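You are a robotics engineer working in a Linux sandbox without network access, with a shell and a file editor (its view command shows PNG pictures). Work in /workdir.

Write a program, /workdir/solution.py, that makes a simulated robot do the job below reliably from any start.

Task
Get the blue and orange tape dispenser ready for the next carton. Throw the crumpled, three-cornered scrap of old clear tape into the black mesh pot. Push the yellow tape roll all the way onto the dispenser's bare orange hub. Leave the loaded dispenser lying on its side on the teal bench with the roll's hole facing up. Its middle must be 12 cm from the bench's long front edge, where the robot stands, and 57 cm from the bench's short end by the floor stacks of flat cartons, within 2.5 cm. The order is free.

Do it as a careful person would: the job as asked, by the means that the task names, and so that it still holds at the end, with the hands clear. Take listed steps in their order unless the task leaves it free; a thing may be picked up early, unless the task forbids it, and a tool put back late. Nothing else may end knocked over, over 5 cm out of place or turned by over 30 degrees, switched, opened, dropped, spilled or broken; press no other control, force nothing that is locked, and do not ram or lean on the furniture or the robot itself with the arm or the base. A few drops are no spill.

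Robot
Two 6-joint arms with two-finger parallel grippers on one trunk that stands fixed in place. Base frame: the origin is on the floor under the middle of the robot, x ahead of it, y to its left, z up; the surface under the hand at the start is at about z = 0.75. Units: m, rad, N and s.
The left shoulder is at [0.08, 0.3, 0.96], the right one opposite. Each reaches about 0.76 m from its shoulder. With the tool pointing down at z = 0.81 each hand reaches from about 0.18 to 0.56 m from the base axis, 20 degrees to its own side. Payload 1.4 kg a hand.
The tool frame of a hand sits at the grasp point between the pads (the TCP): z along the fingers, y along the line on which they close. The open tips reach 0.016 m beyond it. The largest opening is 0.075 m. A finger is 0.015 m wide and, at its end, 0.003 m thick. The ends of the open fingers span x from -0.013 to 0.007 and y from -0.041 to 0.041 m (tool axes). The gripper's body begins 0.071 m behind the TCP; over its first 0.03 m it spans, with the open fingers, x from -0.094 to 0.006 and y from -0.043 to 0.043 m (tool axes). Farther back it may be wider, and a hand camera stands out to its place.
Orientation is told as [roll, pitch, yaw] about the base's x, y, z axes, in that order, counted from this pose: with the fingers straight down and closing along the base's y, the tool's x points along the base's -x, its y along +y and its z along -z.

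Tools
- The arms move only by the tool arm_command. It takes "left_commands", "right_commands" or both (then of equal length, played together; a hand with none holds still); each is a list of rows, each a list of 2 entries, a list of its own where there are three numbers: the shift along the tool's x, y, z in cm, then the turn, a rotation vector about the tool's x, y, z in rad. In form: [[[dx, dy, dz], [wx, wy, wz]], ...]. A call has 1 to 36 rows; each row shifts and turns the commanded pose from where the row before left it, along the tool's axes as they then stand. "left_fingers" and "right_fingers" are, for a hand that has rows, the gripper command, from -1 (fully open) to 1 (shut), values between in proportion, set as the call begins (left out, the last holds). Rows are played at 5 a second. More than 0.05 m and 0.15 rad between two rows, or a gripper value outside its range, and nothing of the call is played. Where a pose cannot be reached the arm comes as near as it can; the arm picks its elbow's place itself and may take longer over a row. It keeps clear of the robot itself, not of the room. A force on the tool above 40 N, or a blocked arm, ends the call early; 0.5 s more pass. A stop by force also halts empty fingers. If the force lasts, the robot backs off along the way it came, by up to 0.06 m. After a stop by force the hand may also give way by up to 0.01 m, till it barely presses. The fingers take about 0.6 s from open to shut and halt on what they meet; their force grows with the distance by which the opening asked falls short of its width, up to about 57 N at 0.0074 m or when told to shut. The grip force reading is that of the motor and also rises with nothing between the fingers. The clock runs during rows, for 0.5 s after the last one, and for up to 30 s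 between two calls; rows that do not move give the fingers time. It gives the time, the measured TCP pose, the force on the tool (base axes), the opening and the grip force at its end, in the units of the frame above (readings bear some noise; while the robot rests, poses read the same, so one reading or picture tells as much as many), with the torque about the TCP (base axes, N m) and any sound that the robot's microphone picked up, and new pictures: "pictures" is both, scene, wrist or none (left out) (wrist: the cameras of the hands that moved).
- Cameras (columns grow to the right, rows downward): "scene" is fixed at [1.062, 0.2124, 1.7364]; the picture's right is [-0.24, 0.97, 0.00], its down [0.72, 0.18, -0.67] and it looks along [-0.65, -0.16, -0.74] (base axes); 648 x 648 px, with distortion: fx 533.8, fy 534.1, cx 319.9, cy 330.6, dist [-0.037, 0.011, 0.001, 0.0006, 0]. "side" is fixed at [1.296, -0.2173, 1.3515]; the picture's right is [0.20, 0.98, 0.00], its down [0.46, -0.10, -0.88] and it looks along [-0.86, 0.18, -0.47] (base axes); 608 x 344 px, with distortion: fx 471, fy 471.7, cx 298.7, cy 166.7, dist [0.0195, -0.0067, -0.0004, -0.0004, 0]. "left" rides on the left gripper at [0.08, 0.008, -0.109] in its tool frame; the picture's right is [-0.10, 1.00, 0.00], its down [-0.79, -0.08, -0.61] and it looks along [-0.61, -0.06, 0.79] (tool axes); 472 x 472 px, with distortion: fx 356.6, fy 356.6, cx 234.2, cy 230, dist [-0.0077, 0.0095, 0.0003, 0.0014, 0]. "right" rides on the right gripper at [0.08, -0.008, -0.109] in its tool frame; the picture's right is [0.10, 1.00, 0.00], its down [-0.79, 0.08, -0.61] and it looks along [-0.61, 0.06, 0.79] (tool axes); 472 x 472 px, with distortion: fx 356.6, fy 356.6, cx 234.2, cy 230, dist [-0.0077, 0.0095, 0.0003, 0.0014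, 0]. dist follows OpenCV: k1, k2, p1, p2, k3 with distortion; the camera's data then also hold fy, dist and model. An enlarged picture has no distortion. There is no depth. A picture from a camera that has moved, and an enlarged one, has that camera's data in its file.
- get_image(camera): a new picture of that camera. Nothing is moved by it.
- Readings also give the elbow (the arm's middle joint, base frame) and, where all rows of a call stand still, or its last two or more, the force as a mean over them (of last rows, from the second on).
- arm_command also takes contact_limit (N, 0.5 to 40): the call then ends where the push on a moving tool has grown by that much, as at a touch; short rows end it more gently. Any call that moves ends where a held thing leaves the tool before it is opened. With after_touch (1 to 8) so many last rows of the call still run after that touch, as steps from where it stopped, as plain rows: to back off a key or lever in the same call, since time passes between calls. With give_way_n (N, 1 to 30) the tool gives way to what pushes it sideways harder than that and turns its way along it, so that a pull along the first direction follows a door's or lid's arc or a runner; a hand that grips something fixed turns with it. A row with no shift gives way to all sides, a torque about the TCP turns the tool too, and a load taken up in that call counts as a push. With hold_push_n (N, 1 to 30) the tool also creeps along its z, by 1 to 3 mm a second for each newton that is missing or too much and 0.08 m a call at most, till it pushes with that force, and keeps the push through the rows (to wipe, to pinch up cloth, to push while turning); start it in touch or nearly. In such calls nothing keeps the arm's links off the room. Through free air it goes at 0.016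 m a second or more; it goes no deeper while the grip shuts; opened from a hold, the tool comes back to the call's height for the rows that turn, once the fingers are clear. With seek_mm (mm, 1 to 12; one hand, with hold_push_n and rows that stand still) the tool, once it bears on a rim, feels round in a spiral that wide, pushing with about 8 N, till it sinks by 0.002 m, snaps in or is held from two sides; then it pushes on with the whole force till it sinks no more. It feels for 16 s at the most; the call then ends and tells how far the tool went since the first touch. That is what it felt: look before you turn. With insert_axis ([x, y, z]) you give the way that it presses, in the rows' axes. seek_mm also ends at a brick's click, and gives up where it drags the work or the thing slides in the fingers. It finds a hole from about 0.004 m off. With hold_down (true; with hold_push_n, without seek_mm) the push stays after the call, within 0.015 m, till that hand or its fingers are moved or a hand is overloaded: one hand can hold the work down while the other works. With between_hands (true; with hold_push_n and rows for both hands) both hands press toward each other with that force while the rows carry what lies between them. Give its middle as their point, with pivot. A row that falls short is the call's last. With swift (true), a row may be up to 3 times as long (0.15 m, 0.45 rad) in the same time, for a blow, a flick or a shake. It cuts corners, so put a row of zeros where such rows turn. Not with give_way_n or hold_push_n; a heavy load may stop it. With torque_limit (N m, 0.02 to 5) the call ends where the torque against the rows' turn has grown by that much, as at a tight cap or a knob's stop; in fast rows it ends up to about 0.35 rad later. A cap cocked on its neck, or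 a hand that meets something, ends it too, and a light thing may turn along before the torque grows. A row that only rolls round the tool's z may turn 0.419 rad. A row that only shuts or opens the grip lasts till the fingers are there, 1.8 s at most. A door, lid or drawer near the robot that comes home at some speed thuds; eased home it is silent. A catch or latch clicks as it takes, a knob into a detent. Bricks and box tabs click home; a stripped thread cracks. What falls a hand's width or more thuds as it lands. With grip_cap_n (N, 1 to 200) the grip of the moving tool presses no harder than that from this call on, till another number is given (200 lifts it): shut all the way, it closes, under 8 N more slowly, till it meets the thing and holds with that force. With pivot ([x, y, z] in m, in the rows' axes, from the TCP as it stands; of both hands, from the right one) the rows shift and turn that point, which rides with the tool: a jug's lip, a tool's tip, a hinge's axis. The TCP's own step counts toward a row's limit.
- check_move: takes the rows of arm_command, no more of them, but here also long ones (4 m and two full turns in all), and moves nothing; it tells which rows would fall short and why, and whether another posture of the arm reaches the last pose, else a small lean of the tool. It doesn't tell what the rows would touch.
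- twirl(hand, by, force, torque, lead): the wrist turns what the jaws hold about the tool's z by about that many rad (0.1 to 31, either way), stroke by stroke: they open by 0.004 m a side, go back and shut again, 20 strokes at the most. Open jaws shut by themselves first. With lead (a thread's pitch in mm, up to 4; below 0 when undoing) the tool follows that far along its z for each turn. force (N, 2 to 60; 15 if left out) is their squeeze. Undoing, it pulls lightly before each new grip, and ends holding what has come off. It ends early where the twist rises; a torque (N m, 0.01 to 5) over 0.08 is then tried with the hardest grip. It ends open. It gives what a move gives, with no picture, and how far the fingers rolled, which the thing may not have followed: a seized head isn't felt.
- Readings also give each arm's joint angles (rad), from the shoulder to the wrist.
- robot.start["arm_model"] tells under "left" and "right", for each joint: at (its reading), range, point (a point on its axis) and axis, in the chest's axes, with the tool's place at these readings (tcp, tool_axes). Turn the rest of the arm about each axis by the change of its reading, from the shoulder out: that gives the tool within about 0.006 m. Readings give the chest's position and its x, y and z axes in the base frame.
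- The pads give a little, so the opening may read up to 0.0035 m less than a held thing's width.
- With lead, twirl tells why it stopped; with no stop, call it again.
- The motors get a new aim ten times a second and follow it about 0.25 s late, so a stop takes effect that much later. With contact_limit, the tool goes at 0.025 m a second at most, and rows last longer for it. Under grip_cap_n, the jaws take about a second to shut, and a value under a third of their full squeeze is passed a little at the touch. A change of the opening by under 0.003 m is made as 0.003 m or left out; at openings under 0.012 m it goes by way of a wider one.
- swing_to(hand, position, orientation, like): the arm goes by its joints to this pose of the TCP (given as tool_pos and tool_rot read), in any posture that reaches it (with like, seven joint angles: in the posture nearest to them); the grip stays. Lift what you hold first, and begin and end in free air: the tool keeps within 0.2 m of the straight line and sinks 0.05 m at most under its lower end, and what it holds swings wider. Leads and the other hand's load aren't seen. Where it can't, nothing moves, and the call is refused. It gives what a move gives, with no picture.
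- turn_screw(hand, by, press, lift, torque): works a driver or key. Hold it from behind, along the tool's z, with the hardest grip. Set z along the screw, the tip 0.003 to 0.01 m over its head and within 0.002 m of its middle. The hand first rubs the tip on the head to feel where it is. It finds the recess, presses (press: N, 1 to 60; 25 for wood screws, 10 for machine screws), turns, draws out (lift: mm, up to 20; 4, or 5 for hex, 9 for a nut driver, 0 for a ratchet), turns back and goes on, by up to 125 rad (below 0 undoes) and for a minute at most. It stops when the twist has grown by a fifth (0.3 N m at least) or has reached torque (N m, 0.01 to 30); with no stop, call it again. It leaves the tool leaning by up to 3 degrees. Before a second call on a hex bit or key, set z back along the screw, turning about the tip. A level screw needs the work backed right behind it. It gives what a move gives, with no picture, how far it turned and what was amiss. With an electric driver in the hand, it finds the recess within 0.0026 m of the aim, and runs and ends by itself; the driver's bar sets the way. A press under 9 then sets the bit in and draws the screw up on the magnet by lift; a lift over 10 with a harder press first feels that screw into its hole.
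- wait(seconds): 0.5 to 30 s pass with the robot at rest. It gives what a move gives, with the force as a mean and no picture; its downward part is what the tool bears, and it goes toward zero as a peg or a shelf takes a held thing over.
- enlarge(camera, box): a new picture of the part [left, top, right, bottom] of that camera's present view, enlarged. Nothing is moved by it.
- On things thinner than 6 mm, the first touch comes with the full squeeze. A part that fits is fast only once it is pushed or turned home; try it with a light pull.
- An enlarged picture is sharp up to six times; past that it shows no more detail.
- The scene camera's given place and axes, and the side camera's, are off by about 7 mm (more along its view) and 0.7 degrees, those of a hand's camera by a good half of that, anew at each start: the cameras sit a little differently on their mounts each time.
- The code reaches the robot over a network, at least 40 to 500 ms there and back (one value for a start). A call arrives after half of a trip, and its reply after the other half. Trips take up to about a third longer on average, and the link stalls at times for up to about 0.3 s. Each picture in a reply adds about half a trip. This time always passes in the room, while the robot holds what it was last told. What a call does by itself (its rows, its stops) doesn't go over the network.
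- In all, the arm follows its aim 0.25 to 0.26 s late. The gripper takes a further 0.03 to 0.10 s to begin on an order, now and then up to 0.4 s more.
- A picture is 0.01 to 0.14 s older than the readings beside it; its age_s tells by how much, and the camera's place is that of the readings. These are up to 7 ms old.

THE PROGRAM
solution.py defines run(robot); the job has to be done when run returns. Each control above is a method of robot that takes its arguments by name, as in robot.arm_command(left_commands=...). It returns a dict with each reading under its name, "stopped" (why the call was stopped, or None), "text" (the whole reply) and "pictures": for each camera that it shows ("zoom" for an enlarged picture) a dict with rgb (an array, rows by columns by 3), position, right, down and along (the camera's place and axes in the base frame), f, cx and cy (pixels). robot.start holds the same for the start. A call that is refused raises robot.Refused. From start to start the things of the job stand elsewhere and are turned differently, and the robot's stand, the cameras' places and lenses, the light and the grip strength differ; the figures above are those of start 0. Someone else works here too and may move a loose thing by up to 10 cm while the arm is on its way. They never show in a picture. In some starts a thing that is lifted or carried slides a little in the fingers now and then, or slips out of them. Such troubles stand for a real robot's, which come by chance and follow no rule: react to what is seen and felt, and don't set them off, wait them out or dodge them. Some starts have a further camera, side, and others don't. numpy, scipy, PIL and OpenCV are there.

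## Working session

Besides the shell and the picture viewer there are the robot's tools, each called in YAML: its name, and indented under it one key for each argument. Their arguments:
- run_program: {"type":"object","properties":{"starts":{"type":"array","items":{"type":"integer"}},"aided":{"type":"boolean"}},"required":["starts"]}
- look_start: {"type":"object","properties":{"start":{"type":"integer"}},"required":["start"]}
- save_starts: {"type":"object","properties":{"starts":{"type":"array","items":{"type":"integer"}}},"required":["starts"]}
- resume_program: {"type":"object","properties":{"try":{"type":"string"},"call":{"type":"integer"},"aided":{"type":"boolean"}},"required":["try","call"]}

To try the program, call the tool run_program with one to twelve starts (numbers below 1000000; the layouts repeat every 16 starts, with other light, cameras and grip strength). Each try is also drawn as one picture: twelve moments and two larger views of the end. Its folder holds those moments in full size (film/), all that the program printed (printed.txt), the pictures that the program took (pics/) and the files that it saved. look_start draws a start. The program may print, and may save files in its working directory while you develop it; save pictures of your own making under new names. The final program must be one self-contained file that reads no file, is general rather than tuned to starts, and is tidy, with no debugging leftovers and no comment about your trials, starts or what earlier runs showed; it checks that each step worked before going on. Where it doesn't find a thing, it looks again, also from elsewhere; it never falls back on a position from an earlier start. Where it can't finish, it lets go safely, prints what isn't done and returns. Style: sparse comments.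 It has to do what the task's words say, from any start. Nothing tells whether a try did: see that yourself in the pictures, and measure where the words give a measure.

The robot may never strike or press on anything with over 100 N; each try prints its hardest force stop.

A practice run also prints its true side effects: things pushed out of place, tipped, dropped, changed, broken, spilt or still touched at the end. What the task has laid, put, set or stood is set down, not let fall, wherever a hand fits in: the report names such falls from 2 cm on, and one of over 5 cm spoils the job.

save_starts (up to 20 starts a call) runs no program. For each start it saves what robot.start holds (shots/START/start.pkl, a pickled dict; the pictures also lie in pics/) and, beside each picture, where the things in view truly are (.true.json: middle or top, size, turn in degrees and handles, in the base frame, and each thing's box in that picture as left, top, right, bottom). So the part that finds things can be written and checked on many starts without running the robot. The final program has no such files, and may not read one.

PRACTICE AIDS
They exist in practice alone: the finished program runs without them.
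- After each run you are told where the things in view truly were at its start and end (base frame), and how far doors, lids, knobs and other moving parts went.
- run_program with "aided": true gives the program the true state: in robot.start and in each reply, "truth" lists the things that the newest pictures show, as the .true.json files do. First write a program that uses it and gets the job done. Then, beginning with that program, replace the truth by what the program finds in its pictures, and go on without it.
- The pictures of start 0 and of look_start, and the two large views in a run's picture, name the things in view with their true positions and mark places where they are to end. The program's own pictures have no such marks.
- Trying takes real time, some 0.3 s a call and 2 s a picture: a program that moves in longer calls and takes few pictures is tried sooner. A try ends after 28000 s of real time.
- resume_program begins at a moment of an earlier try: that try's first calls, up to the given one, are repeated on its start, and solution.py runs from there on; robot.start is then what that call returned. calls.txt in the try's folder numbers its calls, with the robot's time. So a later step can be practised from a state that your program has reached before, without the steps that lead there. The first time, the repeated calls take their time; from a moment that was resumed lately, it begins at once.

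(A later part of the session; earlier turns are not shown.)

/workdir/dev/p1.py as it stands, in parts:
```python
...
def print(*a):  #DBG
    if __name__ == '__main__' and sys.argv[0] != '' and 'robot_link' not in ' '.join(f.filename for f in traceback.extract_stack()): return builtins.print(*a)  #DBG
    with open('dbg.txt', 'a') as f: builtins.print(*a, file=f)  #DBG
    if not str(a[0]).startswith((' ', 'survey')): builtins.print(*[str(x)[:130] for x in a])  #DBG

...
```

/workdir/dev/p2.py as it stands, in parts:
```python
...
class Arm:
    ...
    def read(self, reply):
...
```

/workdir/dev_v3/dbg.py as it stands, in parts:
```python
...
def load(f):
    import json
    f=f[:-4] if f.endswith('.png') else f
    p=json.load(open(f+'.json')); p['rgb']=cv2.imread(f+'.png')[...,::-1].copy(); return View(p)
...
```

```bash
cd /workdir; sed -n 1,380p dev/p3.py
```

```text
# The job

class Scene:
    """Where things lie; of each the clearest sighting is kept."""

    def __init__(self):
        self.roll = self.hub = self.yaw = self.pot = self.scrap = None
        self.loaded, self.merits = False, {}

    def offer(self, thing, merit, **found):
        if merit > self.merits.get(thing, 0):
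            self.merits[thing] = merit
            vars(self).update(found)

    @property
    def middle(self):
        return self.hub + turn(self.yaw * UP) @ MIDDLE

    @property
    def roll_astray(self):
        return self.roll and not self.loaded and (slant(self.roll.n) > 5 or self.roll.c[2] > ROLL_TOP + 0.015)

    def marks(self):
        """The rings that lie level, each with the middle of its top."""
        marks = {}
        if self.roll and not self.roll_astray:
            marks[ROLL] = self.roll.c if self.loaded else at_height(self.roll.c, ROLL_TOP)
        if self.hub is not None and not self.loaded and not self.roll_astray:
            marks[HUB] = self.hub
        return marks

    def posts(self, but=''):
        """The things as upright cylinders."""
        posts = []
        if self.pot is not None and 'pot' not in but:
            posts.append((*self.pot[:2], 0.04, POT_TOP))
        if self.roll and not self.loaded and 'roll' not in but:
            posts.append((*self.roll.c[:2], 0.05, self.roll.c[2]))
        if self.hub is not None and 'dispenser' not in but:
            posts += dispenser_posts(self.hub, self.yaw)
        if self.scrap and 'scrap' not in but:
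            posts.append((*self.scrap[0][:2], 0.04, BENCH + 0.011))
        return posts


class Job:
    def __init__(self, robot):
        self.robot = robot
        self.arms = self.left, self.right = Arm(robot, 'left'), Arm(robot, 'right')
        self.scene, self.eyes = Scene(), []
        self.corner = self.goal = self.roll_home = None
        self.empty_pot, self.missed_scraps = {}, []
        self.scrap_taken = self.scrap_lost = self.binned = self.seated = False
        self.tries = Counter()
        self.rest = None    # where the thing in hand is to be put down if a step fails

    # Looking

    def park(self):
        for arm in sorted(self.arms, key=lambda arm: abs(arm.p[1])):
            arm.park()

    def level_eyes(self):
        """Sets the fixed cameras level and to scale by a ring on the bench, and brings them to agree on its place."""
        self.eyes = [Eye(self.robot, name) for name in ('scene', 'side') if name in self.robot.start['pictures']]
        if ONLY: self.eyes = [e for e in self.eyes if e.name in ONLY]  #DBG
        for model, z in ((ROLL, ROLL_TOP), (HUB, HUB_TOP)):
            marks = {}
            for eye in self.eyes:
                _, c = ring_place(eye.whole, model, np.array([0.43, 0, z]), 0.4, [1])
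                ring = Ring(eye.zoom(c - 0.02 * UP, (0.06, 0.06, 0.03)), model, c)
                print('  level', eye.name, ring.c, np.degrees(ring.n[:2]), round(ring.seen, 2))  #DBG
                if ring.seen > 0.6 and slant(ring.n) < 3:
                    tilt = swing(ring.n, UP)
                    marks[eye] = tilt, eye.whole.pos + tilt @ (ring.c - eye.whole.pos)
            if marks:
                agreed = at_height(np.mean([c for _, c in marks.values()], 0), z)
                for eye, (tilt, c) in marks.items():
                    eye.adjust(tilt, agreed - c)
                self.eyes = list(marks)
                return

    def find_goal(self):
        views = sorted((eye.whole for eye in self.eyes), key=lambda view: -view.steepness(np.array([0.3, -0.2, BENCH])))
        edges = [bench_edges(view) for view in views]
        front = next((front for front, _ in edges if front is not None), None)
        end = next((end for _, end in edges if end is not None), None)
        print('  edges', [[None if e is None else (len(e), e.mean(0)) for e in pair] for pair in edges])  #DBG
        if NO_END: end = None  #DBG
        if front is None:
            front = self.look_for_edge(0, [(x, -0.1) for x in (0.25, 0.33, 0.18)], -np.pi / 2)
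        if end is None:
            end = self.look_for_edge(1, [(front[:, 0].mean() + 0.14, y) for y in (-0.55, -0.47, -0.63)], 0)
        slope = np.polyfit(front[:, 1], front[:, 0], 1)[0] if len(front) > 150 else 0
        inward, along = unit([1, -slope, 0]), unit([slope, 1, 0])
        self.corner = (front @ inward).mean() * inward + (end @ along).mean() * along + BENCH * UP
        self.goal = self.corner + FROM_FRONT * inward + (FROM_END - END_MARGIN) * along
        print('  goal', self.goal, 'corner', self.corner, 'slope', np.degrees(slope))  #DBG

    def look_for_edge(self, which, places, yaw):
        """Finds an edge of the bench with the right hand's camera, then measures it from close above."""
        arm, R = self.right, tool_axes(yaw)
        for x, y in places:
            arm.travel(np.array([x, y, TRAVEL]), R, look=True)
            edge = bench_edges(arm.view())[which]
            if edge is not None:
                p = np.array([x, y, BENCH + 0.06])
                p[which] = edge[:, which].mean()
                if which == 1:
                    arm.move((p, R), look=True)
                    closer = bench_edges(arm.view())[which]
                    print('  wrist edge', edge.mean(0), None if closer is None else closer.mean(0))  #DBG
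                    edge = edge if closer is None else closer
                return edge
        raise Retry("the bench's edges were not found")

    def scrap_may_lie(self, P):
        def near(place, radius):
            return np.linalg.norm((P - place) * FLAT, axis=-1) < radius

        d = P - self.corner
        ok = (d[..., 0] > 0) & (d[..., 0] < BENCH_DEPTH - 0.02) & (d[..., 1] > 0.16)
        if self.scene.pot is not None:
            ok &= ~near(self.scene.pot, 0.04)
        return ok & (sum(near(place, 0.02) for place in self.missed_scraps) < 2)

    def take_in(self, view, around, half, trust, eye=None):
        """Adds to the scene what a view shows."""
        scene, trust = self.scene, trust * view.steepness(around)
        roll, hub = find_roll(view, around, half), find_ring(view, HUB, at_height(around, HUB_TOP), half, [1])
        loaded = bool(roll and on_hub(view, roll))
        if roll:
            scene.offer('roll', trust * roll.seen, roll=roll, loaded=loaded)
        if loaded or hub and slant(hub.n) < 10:
            c = at_height(roll.c, HUB_TOP) if loaded else view.onto(hub.c, HUB_TOP)
            score, yaw = dispenser_yaw(view, c)
            print('     yaw', round(score, 2), round(np.degrees(yaw)), loaded)  #DBG
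            if score > 0.25:
                scene.offer('dispenser', trust * (2 * roll.seen if loaded else hub.seen), hub=c, yaw=yaw)
        score, pot = find_pot(view, around, half)
        print('     pot', round(score, 2), pot)  #DBG
        if score > 0.3:
            scene.offer('pot', trust * score, pot=pot)
            if eye:
                pale = pot_paleness(view, pot)
                if not self.scrap_taken:
                    self.empty_pot[eye.name] = pale
                self.binned |= filled(pale, self.empty_pot.get(eye.name, pale))
        score, c, a = find_scrap(view, around, half, 0.002, self.scrap_may_lie)
        print('     scrap', round(score, 2), c, round(np.degrees(a)))  #DBG
        if score > (0.85 if self.binned else 0.68):
            scene.offer('scrap', score - 0.6 + 0.1 * min(trust, 1), scrap=(c, a))

    def complete(self):
        scene = self.scene
        scrap_known = self.binned or scene.pot is not None and (scene.scrap or self.scrap_lost)
        return scrap_known and scene.roll and (scene.hub is not None or scene.roll_astray)

    def look_over(self, arm, place, half, trust):
        """Adds to the scene what a hand's camera sees around a place; tells whether it got there."""
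        for lean in (0.2, 0.45, 0.7):
            R = tool_axes(0.6 * bearing(place - arm.base), lean)
            pose = arm.over(place - 0.22 * R[:, 2] - 0.03 * R[:, 0], R)
            if pose:
                (self.left if arm is self.right else self.right).park()
                with carrying_on():
                    arm.travel(*pose, look=True)
                    self.take_in(arm.view(), place, half, trust)
                    return True
        return False

    def survey(self):
        """Looks the bench over with the hands out of the way, and with their cameras too where there is doubt."""
        self.park()
        last, scene = self.scene, Scene()
        self.scene = scene
        around, half = self.corner + [BENCH_DEPTH / 2, 0.5, 0], (0.2, 0.42)
        print('survey', self.left.reply['time'], self.right.reply['time'])  #DBG
        for eye in self.eyes:
            self.take_in(eye.zoom(around + 0.03 * UP, (*half, 0.04)), around, half, 1, eye)
        for arm, along in ((self.right, 0.3), (self.right, 0.5), (self.left, 0.55), (self.left, 0.75)):
            for inward in (0.11, 0.25):
                if not self.complete():
                    self.look_over(arm, self.corner + [inward, along, 0], 0.22, 0.3)
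        self.seated &= scene.loaded
        if scene.roll_astray or scene.loaded and not self.seated:
            place = at_height(scene.roll.c, BENCH + 0.02)
            any(self.look_over(arm, place, 0.15, 2) for arm in sorted(self.arms, key=lambda arm: norm(arm.base - place)))
        self.binned &= not scene.scrap
        self.scrap_lost = not self.binned and not scene.scrap
        if scene.pot is None:
            scene.pot = last.pot
        if scene.hub is None and scene.roll_astray:
            scene.hub, scene.yaw = last.hub, last.yaw
        if scene.roll and not scene.loaded and not scene.roll_astray:
            self.roll_home = scene.roll.c
        self.park()
        s = self.scene; print('  scene: roll', s.roll and (s.roll.c, s.roll.n.round(3)), 'hub', s.hub, s.yaw and round(np.degrees(s.yaw)), 'loaded', s.loaded, 'pot', s.pot, 'scrap', s.scrap, 'binned', self.binned, 'off', s.hub is not None and (1000 * (s.middle - self.goal)[:2]).round(1))  #DBG

    def calibrate(self):
        """Has each hand look at the roll and the hub from several sides, to learn how its joints misread."""
        for _ in range(3):
            marks = self.scene.marks()
            sightings = {arm: self.tour(arm, marks) for arm in self.arms}
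            self.survey()
            now = self.scene.marks()
            if all(model in now and norm(now[model] - place) < 0.006 for model, place in marks.items()):
                break
        for arm in self.arms:
            arm.calibrate(sightings[arm])

    @staticmethod
    def tour(arm, marks):
        sightings = []
        for (model, place), (aside, lean) in product(marks.items(), ((0.6, 0.7), (0, 0.1), (-0.6, 0.5))):
            for more, far in product((0, 0.15, 0.3), (0.26, 0.32)):
                R = tool_axes(bearing(place - arm.base) + aside, lean + more)
                p = place - far * tool_axes(bearing(place - arm.base) + aside, lean + more + 0.2)[:, 2] - R @ CAMERA
                if p[2] > TRAVEL - 0.01 and arm.solve(p, R, margin=0.1) is not None:
                    with carrying_on():
                        arm.travel(p, R, look=True)
                        ring = find_ring(arm.view(), model, place, 0.12, np.arange(0.88, 1.13, 0.04))
                        if ring and ring.seen > 0.6:
                            sightings.append((arm.q - arm.offset, (ring.c - arm.p) @ arm.R, ring.n @ arm.R, place))
                    break
        arm.park()
        return sightings

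    @staticmethod
    def sight(arm, model, c, n=UP):
        """A ring that ought to be near c, as the hand's camera sees it."""
        ring = find_ring(arm.view(), model, c, 0.09, n=n)
        if not ring or norm(ring.c - c) > 0.022 or slant(ring.n, n) > 10:
            raise Retry('a thing is no longer where it was seen')
        print('     sighted off', (1000 * (ring.c - c)).round(1))  #DBG
        return ring

    def posts(self, but=''):
        pole = self.corner + [0.33, 0.035, 0]
        return self.scene.posts(but) + [(*pole[:2], 0.035, 2.0)]

    # Taking and letting go

    def let_go(self):
        """Puts down what is in hand and draws the fingers out."""
        for arm in self.arms:
            if arm.holding and arm.opening > 0.003 and self.rest:
                with carrying_on():
                    self.rest()
            arm.unload()
            if arm.holding:
                arm.grip(min(0.075, max(0.03, arm.opening + 0.016)))
        self.rest = None

    @staticmethod
    def check_hold(arm, thing):
        if arm.opening < 0.003:
            raise Retry(f'the {thing} is not in the hand')

    @staticmethod
    def pinch_poses(pinch, c, n, R, side):
        """The poses for the first look, the second look and the pinch; `side` is +1 if the tool's y points outward."""
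        p = c + side * pinch.radius * R[:, 1] - pinch.depth * n - TIP * (R[:, 2] @ n) * n + 0.005 * np.cross(n, R[:, 1])
        return [(p - back * R[:, 2], R) for back in (0.1, 0.04, 0)]

    def pinch(self, arm, pinch, ring_c, ring_n, R, side):
        """Takes a ring by its wall; gives the ring as it lay, and its middle and axis in the tool's axes."""
        arm.travel(*self.pinch_poses(pinch, ring_c, ring_n, R, side)[0], opening=pinch.opening, look=True)
        ring = self.sight(arm, pinch.model, ring_c, ring_n)
        arm.move(self.pinch_poses(pinch, ring.c, ring.n, R, side)[1], speed=0.12, look=True)
        last, ring = ring, self.sight(arm, pinch.model, ring.c, ring_n)
        if norm(ring.c - last.c) > 0.012:
            raise Retry('a thing has been moved')
        p, _ = self.pinch_poses(pinch, ring.c, ring.n, R, side)[2]
        arm.move((p, R), speed=0.06)
        if norm(arm.p - p) > 0.009:
            raise Retry('the fingers met something')
        arm.grip(0, grip_cap_n=200, pictures='wrist')
        self.check_hold(arm, 'ring')
        held = [arm.R.T @ (ring.c - arm.p), arm.R.T @ ring.n]
        arm.load = (pinch.weight, held[0])
        self.in_hand(arm, pinch.model, held)
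        return ring, held

    @staticmethod
    def release(arm, model, held, opening):
        """Opens and draws the fingers out of a ring, making sure that it stays behind."""
        p, R = arm.p, arm.R
        c = p + R @ held[0]
        for sway in (0, 0.005, -0.005):
            arm.grip(opening + 2 * abs(sway))
            arm.move((p + sway * R[:, 1], R), (p + sway * R[:, 1] + 0.03 * UP, R), speed=0.07, look=True)
            ring = find_ring(arm.view(), model, c + 0.01 * UP, 0.09, np.arange(0.84, 1.17, 0.04))
            print('     left behind', ring and (1000 * (ring.c - c)).round(1))  #DBG
            if not ring or ring.c[2] < c[2] + 0.012:
                return
            arm.move((p, R), speed=0.04)
        raise Retry('a thing hangs on the fingers')

    def in_hand(self, arm, model, held):
        """The ring in the fingers, given its middle and axis in the tool's axes as last seen, which are brought up to date."""
        self.check_hold(arm, 'ring')
        view, c, n = arm.view(), arm.p + arm.R @ held[0], arm.R @ held[1]
        ring = Ring(view, model, c, n, slack=0.008)
        if ring.seen < 0.5:
            tries = [Ring(view, model, c - drop * UP, unit(n + tilt * d), slack=0.008)
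                     for drop, tilt in ((0.006, 0.15), (0.014, 0.3)) for d in circle(0, UP, 1, 0, np.arange(4) * np.pi / 2)]
            ring = max([ring, *tries], key=lambda ring: ring.seen)
        print('     held', ring.c, np.degrees(ring.n[:2]).round(1), round(ring.seen, 2), 'in tool', (1000 * arm.R.T @ (ring.c - arm.p)).round(1))  #DBG
        if ring.seen < 0.25:
            raise Retry('the ring in the hand cannot be made out')
        held[:] = arm.R.T @ (ring.c - arm.p), arm.R.T @ ring.n
        return ring

    # The scrap

    @staticmethod
    def scrap_poses(c, a, R):
        """The poses for two looks and for the grip, which is toward the point, where the scrap's flanks are steep."""
        p = at_height(c + 0.012 * heading(a), BENCH + 0.012 * abs(R[2, 1]) + 0.006 * abs(R[2, 0])) - TIP * R[:, 2]
        return [(p - back * R[:, 2], R) for back in (0.11, 0.028, 0)]

    @staticmethod
    def pot_poses(pot, side, yaw, lean, pour, offset):
        """The poses for a look at the pot, for tipping the scrap over it, and for letting go."""
        look, R = tool_axes(yaw, lean), tool_axes(yaw, pour)
        p = pot - (R @ offset) * FLAT
        return [(pot - look @ [-0.005, 0.05 * side, 0.095], look), (p + 0.08 * UP, R), (p + 0.024 * UP, R)]

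    def way_to_pot(self, arm, pot, lean, wide_first):
        """How to hold the scrap on end over the pot, after a grip with that lean."""
        posts, straight = self.posts('pot scrap') + [(*pot[:2], 0.04, POT_TOP)], bearing(pot - arm.base)
        offset = [0, 0, TIP] + tool_axes(0, lean).T @ [-0.02 if wide_first else 0.004, 0, 0.005]
        return cheapest([
            (abs(aside) + tip + 3 * less, lambda *way: arm.strain(self.pot_poses(pot, *way), 0.034, posts),
             (arm.outward, straight + aside, tip, min(lean + 1, 1.2) - less, offset))
            for aside, tip, less in product((0, 0.4, -0.4, 0.8, -0.8, 1.2, -1.2), (0, 0.25, 0.5, 0.7), (0, 0.2))], 'the pot')

    def way_to_scrap(self):
        (c, a), posts = self.scene.scrap, self.posts('scrap')

        @cache
        def can_pour(arm, lean, wide_first):
            try:
                return bool(self.way_to_pot(arm, self.scene.pot, lean, wide_first))
            except NoWay:
                return False

        def further(arm, R, lean, wide_first):
            cost = arm.strain(self.scrap_poses(c, a, R), SCRAP_OPENING, posts)
            return cost if cost < np.inf and can_pour(arm, lean, wide_first) else np.inf

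        # A lean that lifts the fingers' edge on the scrap's wide side spoils the grip.
        return cheapest([
            (2 * (arm is self.left) + (2 if (lean > 0) == wide_first else 6) * abs(lean) + 2 * abs(skew) + 30 * cant ** 2, further,
             (arm, tool_axes(a + skew + np.pi * (not wide_first), lean) @ turn([cant, 0, 0]), lean, wide_first))
            for arm, wide_first, lean, skew, cant
            in product(self.arms, (False, True), (0, 0.1, -0.1, 0.2, -0.2, 0.4, -0.4, 0.6), (0, 0.2, -0.2, 0.4, -0.4),
                       (0, 0.1, -0.1, 0.2, -0.2))], 'the scrap')

    def sight_scrap(self, arm, c, a):
        score, seen, turned = find_scrap(arm.view(), c, 0.1, 0.001, lambda P: np.linalg.norm(P - c, axis=-1) < 0.03)
        print('     scrap', round(score, 2), seen is not None and (1000 * (seen - c)).round(1), round(np.degrees(wrap(turned - a))))  #DBG
        if score < 0.6:
            self.missed_scraps.append(c)
        if score < 0.6 or norm(seen - c) > 0.022 or abs(wrap(turned - a)) > 0.4:
            raise Retry('the scrap does not lie as it was seen')
        return seen, turned

    def bin_scrap(self):
        (c, a), pot = self.scene.scrap, self.scene.pot
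        arm, R, lean, wide_first = self.way_to_scrap()
        way = self.way_to_pot(arm, pot, lean, wide_first)
        arm.travel(*self.scrap_poses(c, a, R)[0], opening=SCRAP_OPENING, look=True)
        c, turned = self.sight_scrap(arm, c, a)
        R, a = turn(wrap(turned - a) * UP) @ R, turned
        arm.move(self.scrap_poses(c, a, R)[1], speed=0.1, look=True)
        c, _ = self.sight_scrap(arm, c, a)
```

```bash
cd /workdir; sed -n '381,$p' dev/p3.py
```

```text
        p, _ = self.scrap_poses(c, a, R)[2]
        arm.move((p + 0.012 * UP, R), (p - 0.003 * UP, R), speed=0.035)
        if arm.p[2] > p[2] + 0.009:
            raise Retry('the fingers met something')
        arm.push(-10 * UP)
        arm.grip(0, rows=8, grip_cap_n=15)
        self.check_hold(arm, 'scrap')
        self.scrap_taken = True
        self.rest = lambda: arm.travel(p + 0.004 * UP, R, speed=0.1)
        arm.move((p - 0.04 * R[:, 2], R), speed=0.06)

        look = self.pot_poses(pot, *way)[0]
        arm.travel(*look, look=True)
        self.check_hold(arm, 'scrap')
        view = arm.view()
        score, seen = find_pot(view, pot, 0.17)
        print('     pot', round(score, 2), (1000 * (seen - pot)).round(1))  #DBG
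        if score < 0.2:
            raise Retry('the pot is not where it was seen')
        if norm(seen - pot) > 0.02:
            way = self.way_to_pot(arm, seen, lean, wide_first)
        _, tipped, release = self.pot_poses(seen, *way)
        arm.move(tipped)
        self.check_hold(arm, 'scrap')
        arm.move(release, speed=0.07)
        arm.grip(arm.opening + 0.018, rows=5)
        arm.move(tipped, look, speed=0.12, look=True)
        self.binned = filled(pot_paleness(arm.view(), seen), pot_paleness(view, seen))

    # The dispenser

    def carry_ways(self):
        """Ways over the bench for the dispenser, as (cost, hub's places, turn at the end)."""
        scene, posts, ways = self.scene, self.posts('dispenser'), []
        detours = [np.zeros(3)] + [r * heading(a) for r in (0.04, 0.08, 0.13) for a in np.arange(8) * np.pi / 4]
        for spin, detour in product((0, 0.4, -0.4, 0.9, -0.9), detours):
            end = at_height(self.goal - turn((scene.yaw + spin) * UP) @ MIDDLE, HUB_TOP)
            via = (scene.hub + end) / 2 + detour
            line = np.vstack([np.linspace(scene.hub, via, 9)[1:], np.linspace(via, end, 9)[1:]])
            free = min(gap(dispenser_posts(c, scene.yaw + spin * (k + 1) / 16), posts) for k, c in enumerate(line))
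            if free > 0.004 and 0.04 < via[0] - self.corner[0] < BENCH_DEPTH - 0.04:
                ways.append((2 * abs(spin) + 10 * norm(detour) + 100 * max(0, 0.018 - free), (via, end), spin))
        return sorted(ways, key=lambda way: way[0])[:3]

    def place_dispenser(self):
        scene, posts = self.scene, self.posts('dispenser')
        pinch, top = (ON_BOTH, scene.roll.c) if scene.loaded else (ON_HUB, scene.hub)

        def further(arm, R, side, places, spin):
            poses = self.pinch_poses(pinch, top, UP, R, side)
            turns = turn(spin / 2 * UP), turn(spin * UP)
            poses += [(c + Q @ (poses[2][0] - scene.hub), Q @ R) for c, Q in zip(places, turns)]
            return arm.strain(poses, pinch.opening, posts)

        arm, R, side, (via, end), spin = cheapest([
            (cost + 0.5 * (arm is self.right) + 1.5 * lean + 0.4 * abs(aside - 0.5) + 0.3 * abs(aside), further,
             (arm, tool_axes(scene.yaw + BARE_SIDE + aside - side * np.pi / 2, lean), side, places, spin))
            for (cost, places, spin), arm, side, aside, lean
            in product(self.carry_ways(), self.arms, (1, -1), np.arange(-0.75, 0.8, 0.25), (0, 0.15, 0.3, 0.45, 0.6))], "the dispenser's place")

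        lay, held = self.pinch(arm, pinch, top, UP, R, side)
        floor, shift = arm.p[2], (lay.c - top) * FLAT

        def pose(place, height, share, droop):
            return ring_pose(held, turn(share * spin * UP) @ R, at_height(place + shift, lay.bottom[2] + height),
                             unit(UP - droop * heading(scene.yaw + share * spin)))

        def set_down(p, R):
            arm.unload()
            arm.move((at_height(p, max(p[2], floor - 0.002)), R), speed=0.03)

        # The frame swings freely round the hub, so its heavy side is carried lowest.
        self.rest = lambda: set_down(at_height(arm.p, floor), arm.R)
        arm.move(pose(top, 0.018, 0, 0.04), speed=0.04, look=True)
        self.in_hand(arm, pinch.model, held)
        arm.move(pose(via, 0.018, 0.5, 0.04), pose(end, 0.018, 1, 0.04), speed=0.07, look=True)
        self.in_hand(arm, pinch.model, held)
        set_down(*pose(end, -0.001, 1, 0))
        self.release(arm, pinch.model, held, pinch.opening)

    # The roll

    def lay_roll(self):
        """Takes up a roll that has come to lean or to lie on something, and lays it flat on the bench."""
        roll, posts = self.scene.roll, self.posts('roll')
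        home = at_height(roll.c if self.roll_home is None else self.roll_home, ROLL_TOP)
        spot = max([home, *circle(home, UP, 0.08, 0, np.arange(6.0))],
                   key=lambda c: min(0.07, clearance(c - UP, posts), c[0] - self.corner[0]))

        def further(arm, R, side, R_flat):
            poses = self.pinch_poses(ON_ROLL, roll.c, roll.n, R, side) + self.pinch_poses(ON_ROLL, spot, UP, R_flat, side)
            return arm.strain(poses, ON_ROLL.opening, posts)

        arm, R, side, R_flat = cheapest([
            (3 * lean + 0.5 * abs(spin), further,
             (arm, swing(UP, roll.n) @ tool_axes(yaw, lean), side, tool_axes(yaw + spin, lean)))
            for arm, side, yaw, lean, spin
            in product(self.arms, (1, -1), np.arange(16) * np.pi / 8, (0, 0.25, 0.5, 0.75), (0, 1.2, -1.2))], 'the fallen roll')

        lay, held = self.pinch(arm, ON_ROLL, roll.c, roll.n, R, side)
        taken, hover = (arm.p, R), max(HUB_TOP + HOVER, lay.bottom[2] + 0.03)
        self.rest = lambda: arm.move((at_height(taken[0], arm.p[2]), R), taken, speed=0.08)
        arm.move((arm.p + 0.04 * UP, R), ring_pose(held, R_flat, at_height(lay.c, hover + 0.01)), speed=0.08, look=True)
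        self.in_hand(arm, ROLL, held)
        arm.move(ring_pose(held, R_flat, at_height(spot, hover)), ring_pose(held, R_flat, at_height(spot, BENCH + 0.02)),
                 speed=0.1, look=True)
        self.rest = lambda: arm.move(ring_pose(held, R_flat, at_height(spot, BENCH)), speed=0.04)
        self.in_hand(arm, ROLL, held)
        arm.unload()
        self.rest()
        self.release(arm, ROLL, held, 0.032)

    def load_roll(self):
        scene, posts = self.scene, self.posts('roll')
        roll, bare = scene.roll, scene.yaw + BARE_SIDE

        def further(arm, R, side, R_hub):
            high = self.pinch_poses(ON_ROLL, scene.hub + 0.08 * UP, UP, R_hub, side)[2:]
            low = self.pinch_poses(ON_ROLL, scene.hub + 0.015 * UP, UP, R_hub, side)[2:]
            return max(arm.strain(self.pinch_poses(ON_ROLL, roll.c, UP, R, side), ON_ROLL.opening, posts),
                       arm.strain(high + low, ON_ROLL.opening, self.posts('roll dispenser')))

        arm, R, side, R_hub = cheapest([
            (0.5 * (arm is self.right) + 2.5 * lean + 0.5 * abs(aside - 0.25) + 0.7 * abs(spin), further,
             (arm, tool_axes(bare + aside + spin - side * np.pi / 2, lean), side, tool_axes(bare + aside - side * np.pi / 2, lean)))
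            for arm, side, aside, spin, lean
            in product(self.arms, (1, -1), np.arange(-0.75, 0.8, 0.25), (0, 0.5, -0.5, 1, -1, 1.6, -1.6), (0, 0.15, 0.3, 0.45))], 'the roll')

        arm.travel(*self.pinch_poses(ON_ROLL, scene.hub + 0.07 * UP, UP, R_hub, side)[2], opening=ON_ROLL.opening, look=True)
        hub = self.sight(arm, HUB, scene.hub).c
        lay, held = self.pinch(arm, ON_ROLL, roll.c, UP, R, side)
        home, hover = lay.bottom, hub[2] + HOVER

        def put_back():
            here = arm.p + arm.R @ (held[0] - ROLL_HEIGHT * held[1])
            if norm((here - home) * FLAT) > 0.02:
                arm.move(ring_pose(held, arm.R, at_height(here, hover), UP), ring_pose(held, R, at_height(home, hover), UP), speed=0.1)
            arm.move(ring_pose(held, R, home, UP), speed=0.05)

        self.rest = put_back
        arm.move((arm.p + (hover - home[2]) * UP, R), speed=0.08, look=True)
        self.in_hand(arm, ROLL, held)
        for _ in range(4):
            hub = self.aim_roll(arm, held, R_hub, hub)
            if self.thread_roll(arm, held, R_hub, hub, heading(bare - 0.2)):
                break
            arm.move(ring_pose(held, R_hub, at_height(hub, hover), UP), speed=0.05)
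        else:
            raise Retry('the roll did not go onto the hub')

        # The fingertips stay over the hub's rim, as one could wedge between hub and roll.
        arm.unload()
        room = min(arm.p + hand_points(arm.opening) @ arm.R.T, key=lambda point: point[2])[2] - hub[2] - 0.004
        arm.move((arm.p - np.clip(room, 0, 0.02) * UP, arm.R), speed=0.035)
        self.release(arm, ROLL, held, 0.032)
        scene.hub, scene.loaded, roll.c = hub, True, hub + (SEATED + 0.005) * UP
        self.press_roll(arm)

    def aim_roll(self, arm, held, R, hub):
        """Holds the roll a little beyond the hub, so that the camera sees the hub's rim past it."""
        beyond = 0.04 * unit(R @ (held[0] - CAMERA) * FLAT)
        arm.move(ring_pose(held, R, hub + beyond + HOVER * UP, UP), speed=0.1, look=True)
        roll, view = self.in_hand(arm, ROLL, held), arm.view()
        rims = [Ring(view, HUB, hub + d, slack=0.007, free=3, hidden=roll.hides)
                for d in (0, *circle(0, UP, 0.009, 0, np.arange(4) * np.pi / 2))]
        rim = max(rims, key=lambda rim: rim.seen)
        print('     past the roll', (1000 * (rim.c - hub)).round(1), [round(float(r.seen), 2) for r in rims])  #DBG
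        if rim.seen < 0.2 or abs(rim.c[2] - hub[2]) > 0.008:
            raise Retry('the hub is not where it was seen')
        return rim.c

    def thread_roll(self, arm, held, R, hub, out):
        """Hooks the tilted roll over the hub from its bare side, slides it home and rights it."""
        def pose(height, aside, tilt):
            return ring_pose(held, R, hub + height * UP + aside * out, unit(UP + np.tan(np.radians(tilt)) * out))

        arm.move(pose(HOVER, 0.006, 0), pose(0.014, 0.006, 10), speed=0.06, look=True)
        low = np.clip(hub[2] + 0.015 - self.in_hand(arm, ROLL, held).bottom[2], -0.003, 0.005)
        arm.move(pose(low, 0.006, 10), pose(low, -0.0065, 10), pose(low - 0.006, -0.004, 3), pose(low - 0.017, -0.001, 0),
                 speed=0.025, look=True)
        roll = self.in_hand(arm, ROLL, held)
        print('     roll bottom', (1000 * (roll.bottom - hub)).round(1), round(slant(roll.n), 1), 'hub inside', Ring(arm.view(), HUB_IN_BORE, at_height(roll.bottom, hub[2]), slack=0.004, free=2, hidden=roll.hides).seen)  #DBG
        return roll.bottom[2] < hub[2] - 0.008 and slant(roll.n) < 6

    def press_roll(self, near=None):
        """Pushes the roll with two fingertips till it snaps home; if nothing is heard, its height over the hub tells."""
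        scene, posts = self.scene, self.posts('dispenser')
        top = scene.roll.c

        def poses(c, R, out):
            tips = c + 0.022 * out - R @ [0.003, 0, TIP]
            return [(c - R @ [0.025, 0, 0.085], R), (tips + 0.012 * UP, R), (tips - 0.003 * UP, R)]

        arm, R, out = cheapest([
            (3 * (arm is not (near or self.left)) + 2 * lean + abs(aside), lambda arm, R, out: arm.strain(poses(top, R, out), 0.073, posts),
             (arm, tool_axes(scene.yaw + BARE_SIDE + aside + flip, lean), heading(scene.yaw + BARE_SIDE + aside)))
            for arm, flip, aside, lean in product(self.arms, (0, np.pi), np.arange(-1.5, 1.6, 0.3), (0, 0.2, 0.4))], 'the roll on its hub')
        if near and arm is not near:
            near.park()
        arm.travel(*poses(top, R, out)[0], opening=0.073, look=True)
        roll = self.sight(arm, ROLL, top)
        if not on_hub(arm.view(), roll):
            raise Retry('the roll is not on the hub')
        arm.heard_snap = False
        for force in (22, 28, 34):
            look, over, touch = poses(roll.c, R, out)
            arm.move(over, speed=0.1)
            with carrying_on():
                arm.move(touch, speed=0.03)
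                arm.push(-force * UP, rows=14)
                arm.push(0 * UP)
            self.seated = arm.heard_snap
            arm.move(over, look, speed=0.1, look=True)
            roll = self.sight(arm, ROLL, roll.c)
            rim = Ring(arm.view(), HUB_IN_BORE, roll.c - SEATED * roll.n, roll.n, free=3, hidden=roll.hides)
            proud = (roll.c - rim.c) @ roll.n - SEATED if rim.seen > 0.2 else np.inf
            print('     seat', round(1000 * (proud + SEATED), 1), round(rim.seen, 2), round(slant(roll.n), 1), force, 'snap' * arm.heard_snap)  #DBG
            if arm.heard_snap:
                return
        self.seated = proud < 0.0007
        if not self.seated:
            raise Retry('the roll is not fully home')

    # The whole

    def undone(self, within=0.025):
        """What is left to do, each with the step that can do it as things lie, or None."""
        scene, left = self.scene, []
        found = scene.hub is not None
        if scene.roll_astray:
            left.append(('the roll has fallen', self.lay_roll))
        if not self.binned:
            left.append(('the scrap is not seen in the pot', scene.scrap and scene.pot is not None and self.bin_scrap))
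        if not found or norm((scene.middle - self.goal) * FLAT) > within:
            ready = found and not scene.roll_astray and (self.seated or not scene.loaded)
            left.append(('the dispenser is not on its place', ready and self.place_dispenser))
        if not self.seated:
            ready = found and scene.roll and not scene.roll_astray
            left.append(('the roll is not home on the hub', ready and (self.press_roll if scene.loaded else self.load_roll)))
        return left

    def attempt(self, what, step):
        """Tries a step; tells whether it could be begun."""
        if not step or self.tries[what] >= 7:
            return False
        print('STEP', step.__name__)  #DBG
        try:
            step()
        except (Retry, self.robot.Refused) as trouble:
            print(trouble)
            if isinstance(trouble, NoWay) and all(arm.parked for arm in self.arms):
                return False
            for arm in self.arms:
                arm.shunned.append((arm.p, arm.R))
        self.tries[what] += 1
        self.let_go()
        return True

    def work(self):
        self.park()
        self.level_eyes()
        self.find_goal()
        self.survey()
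        self.calibrate()
        idle = 0
        while idle < 2 and (left := self.undone(within=0.014 if self.scene.loaded else 0.01)):
            idle += not any(self.attempt(what, step) for what, step in left)
            self.survey()


def run(robot):
    LOG.append(robot.start)  #DBG
    job = Job(robot)
    for action in (job.work, job.let_go, job.park):
        try:
            action()
        except (Retry, robot.Refused) as trouble:
            print(trouble)
        except Exception:  #DBG
            traceback.print_exc()  #DBG
    left = [what for what, _ in job.undone()]
    print('Not done: ' + '; '.join(left) if left else 'Done.')
    pickle.dump([{k: v for k, v in r.items() if k != 'pictures'} for r in LOG], open('log.pkl', 'wb'))  #DBG
ONLY, NO_END = None, False  #DBG
```

View /workdir/v/a.png

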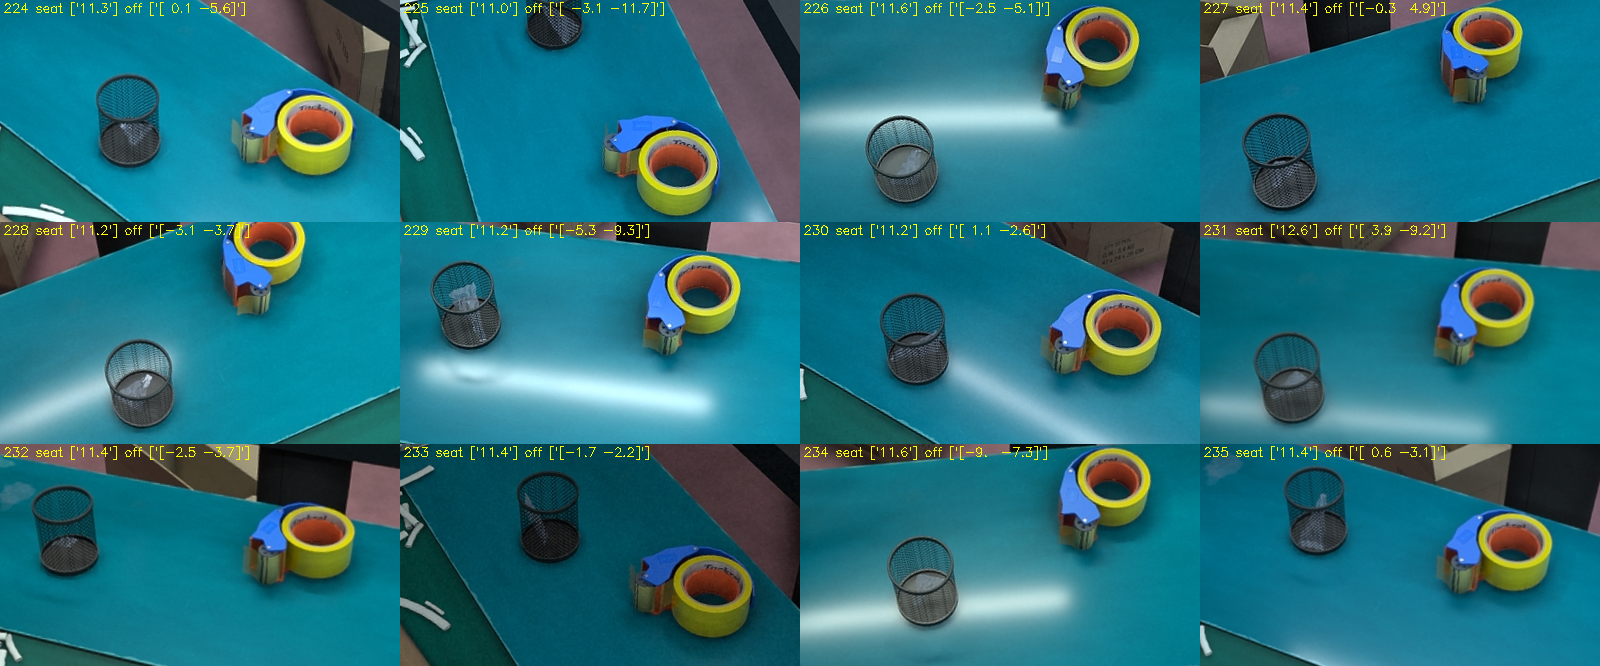

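```bash
cd /workdir; python - <<'E'
import pickle
for s in (229,234):
    L=pickle.load(open(f'runs/023_start{s}/log.pkl','rb'))
    for i,r in enumerate(L):
        if r.get('stopped') or r.get('heard'):
            print(s,i,r.get('time'),r.get('stopped'),r.get('heard'))
    print(open(f'runs/023_start{s}/printed.txt').read()[-1500:])
E
tail -30 runs/023_start229/dbg.txt; tail -5 runs/023_start229/calls.txt | cut -c1-200
```

```text
229 26 59.3 stopped in row 1 (right hand): the force on the tool passed its limit at 40 N (the readings are from after the stop); the commanded pose is now the measured one None
229 63 142.1 None snap
STEP bin_scrap
STEP place_dispenser
STEP load_roll
Done.

234 54 124.1 stopped in row 9 (left hand): the held thing left the tool; the commanded pose is now the measured one None
234 79 182.7 stopped in row 9 (left hand): the held thing left the tool; the commanded pose is now the measured one None
234 90 215.1 stopped in row 6 (left hand): the held thing left the tool; the commanded pose is now the measured one None
234 124 303.6 stopped in row 11 (left hand): the force on the tool passed its limit at 40 N (the readings are from after the stop); the commanded pose is now the measured one snap
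STEP bin_scrap
STEP place_dispenser
STEP load_roll
the left hand was stopped: stopped in row 9 (left hand): the held thing left the tool; the commanded pose is now the measured one
STEP lay_roll
STEP load_roll
the left hand was stopped: stopped in row 9 (left hand): the held thing left the tool; the commanded pose is now the measured one
STEP lay_roll
the left hand was stopped: stopped in row 6 (left hand): the held thing left the tool; the commanded pose is now the measured one
STEP lay_roll
STEP load_roll
the left hand was stopped: stopped in row 11 (left hand): the force on the tool passed its limit at 40 N (the readings are from af
Done.

   move left 130.8 [0.289  0.1126 0.8428] miss [-2.5 -0.6 -0.8] [-0.  -0.1 -0.1] f [0.0, 0.3, -2.2] op 0.0314
     ring roll 116 [0.2895 0.0705 0.8063] [0.006 0.006 1.   ] 0.86
     left behind [-0.2  0.4 -8.7]
  plan the roll on its hub 0.17 ['left', [0.407, 0.914, 0.0]] [-114] [(0, np.float64(0.0))]
   move left 135.4 [0.2816 0.0466 0.8976] miss [-3.1 -2.9  0.8] [-0.  -0.  -0.4] f [-2.6, 3.6, 0.2] op 0.0736
     ring roll 97 [0.2923 0.0706 0.8062] [-0.004 -0.007  1.   ] 0.8
     sighted off [-2.7 -1.7 -5.5]
   move left 137.2 [0.2969 0.0852 0.835 ] miss [-3.1 -2.8  0.8] [ 0.1  0.1 -0.3] f [-0.6, -0.6, 2.2] op 0.0736
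   move left 138.7 [0.298  0.0856 0.823 ] miss [-1.9 -2.4  3.8] [ 0.2 -0.2 -0.4] f [1.2, -2.6, 6.3] op 0.0733
   push left 142.1 [0.2942 0.0838 0.8186] f [-0.8, 2.1, 18.9]
   push left 143.9 [0.2945 0.0823 0.8217] f [4.0, -4.1, 1.3]
   move left 145.7 [0.2783 0.045  0.8931] miss [-3.8 -2.7  1.9] [-0.  -0.4  0.1] f [-4.0, 5.4, -1.2] op 0.0736
     ring roll 94 [0.2919 0.0709 0.8055] [-0.002 -0.007  1.   ] 0.77
     sighted off [-0.4  0.3 -0.8]
     seat 11.2 0.61 0.4 22 snap
   move left 151.2 [0.2185 0.4876 0.9594] miss [-1.5 -2.4 -0.6] [-0.3 -0.1 -0.4] f [-2.7, -4.1, -2.5] op 0.0736
survey 151.2 74.5
     ring roll 134 [0.2941 0.0644 0.806 ] [-0.003  0.004  1.   ] 0.99
     ring hub 55 [0.2834 0.065  0.7791] [-0.006 -0.005  1.   ] 0.65
     yaw 0.63 132 True
     pot 0.64 [ 0.3746 -0.2488  0.848 ]
     in pot 192
     scrap 0.58 [ 0.4506 -0.2508  0.755 ] 102
     ring roll 86 [0.2965 0.0657 0.8053] [-0.     0.006  1.   ] 0.99
     yaw 0.38 124 True
     pot 0.72 [ 0.3726 -0.2468  0.848 ]
     in pot 224
     scrap 0.78 [ 0.2906 -0.2808  0.755 ] 42
  scene: roll (array([0.2941, 0.0644, 0.806 ]), array([-0.003,  0.004,  1.   ])) hub [0.2941 0.0644 0.7938] 132 loaded True pot [ 0.3746 -0.2488  0.848 ] scrap None binned True off [-5.3 -9.3]
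Done.
66 143.9 s arm_command
67 145.7 s arm_command
68 151.2 s arm_command
69 151.4 s enlarge
70 152.1 s enlarge
```

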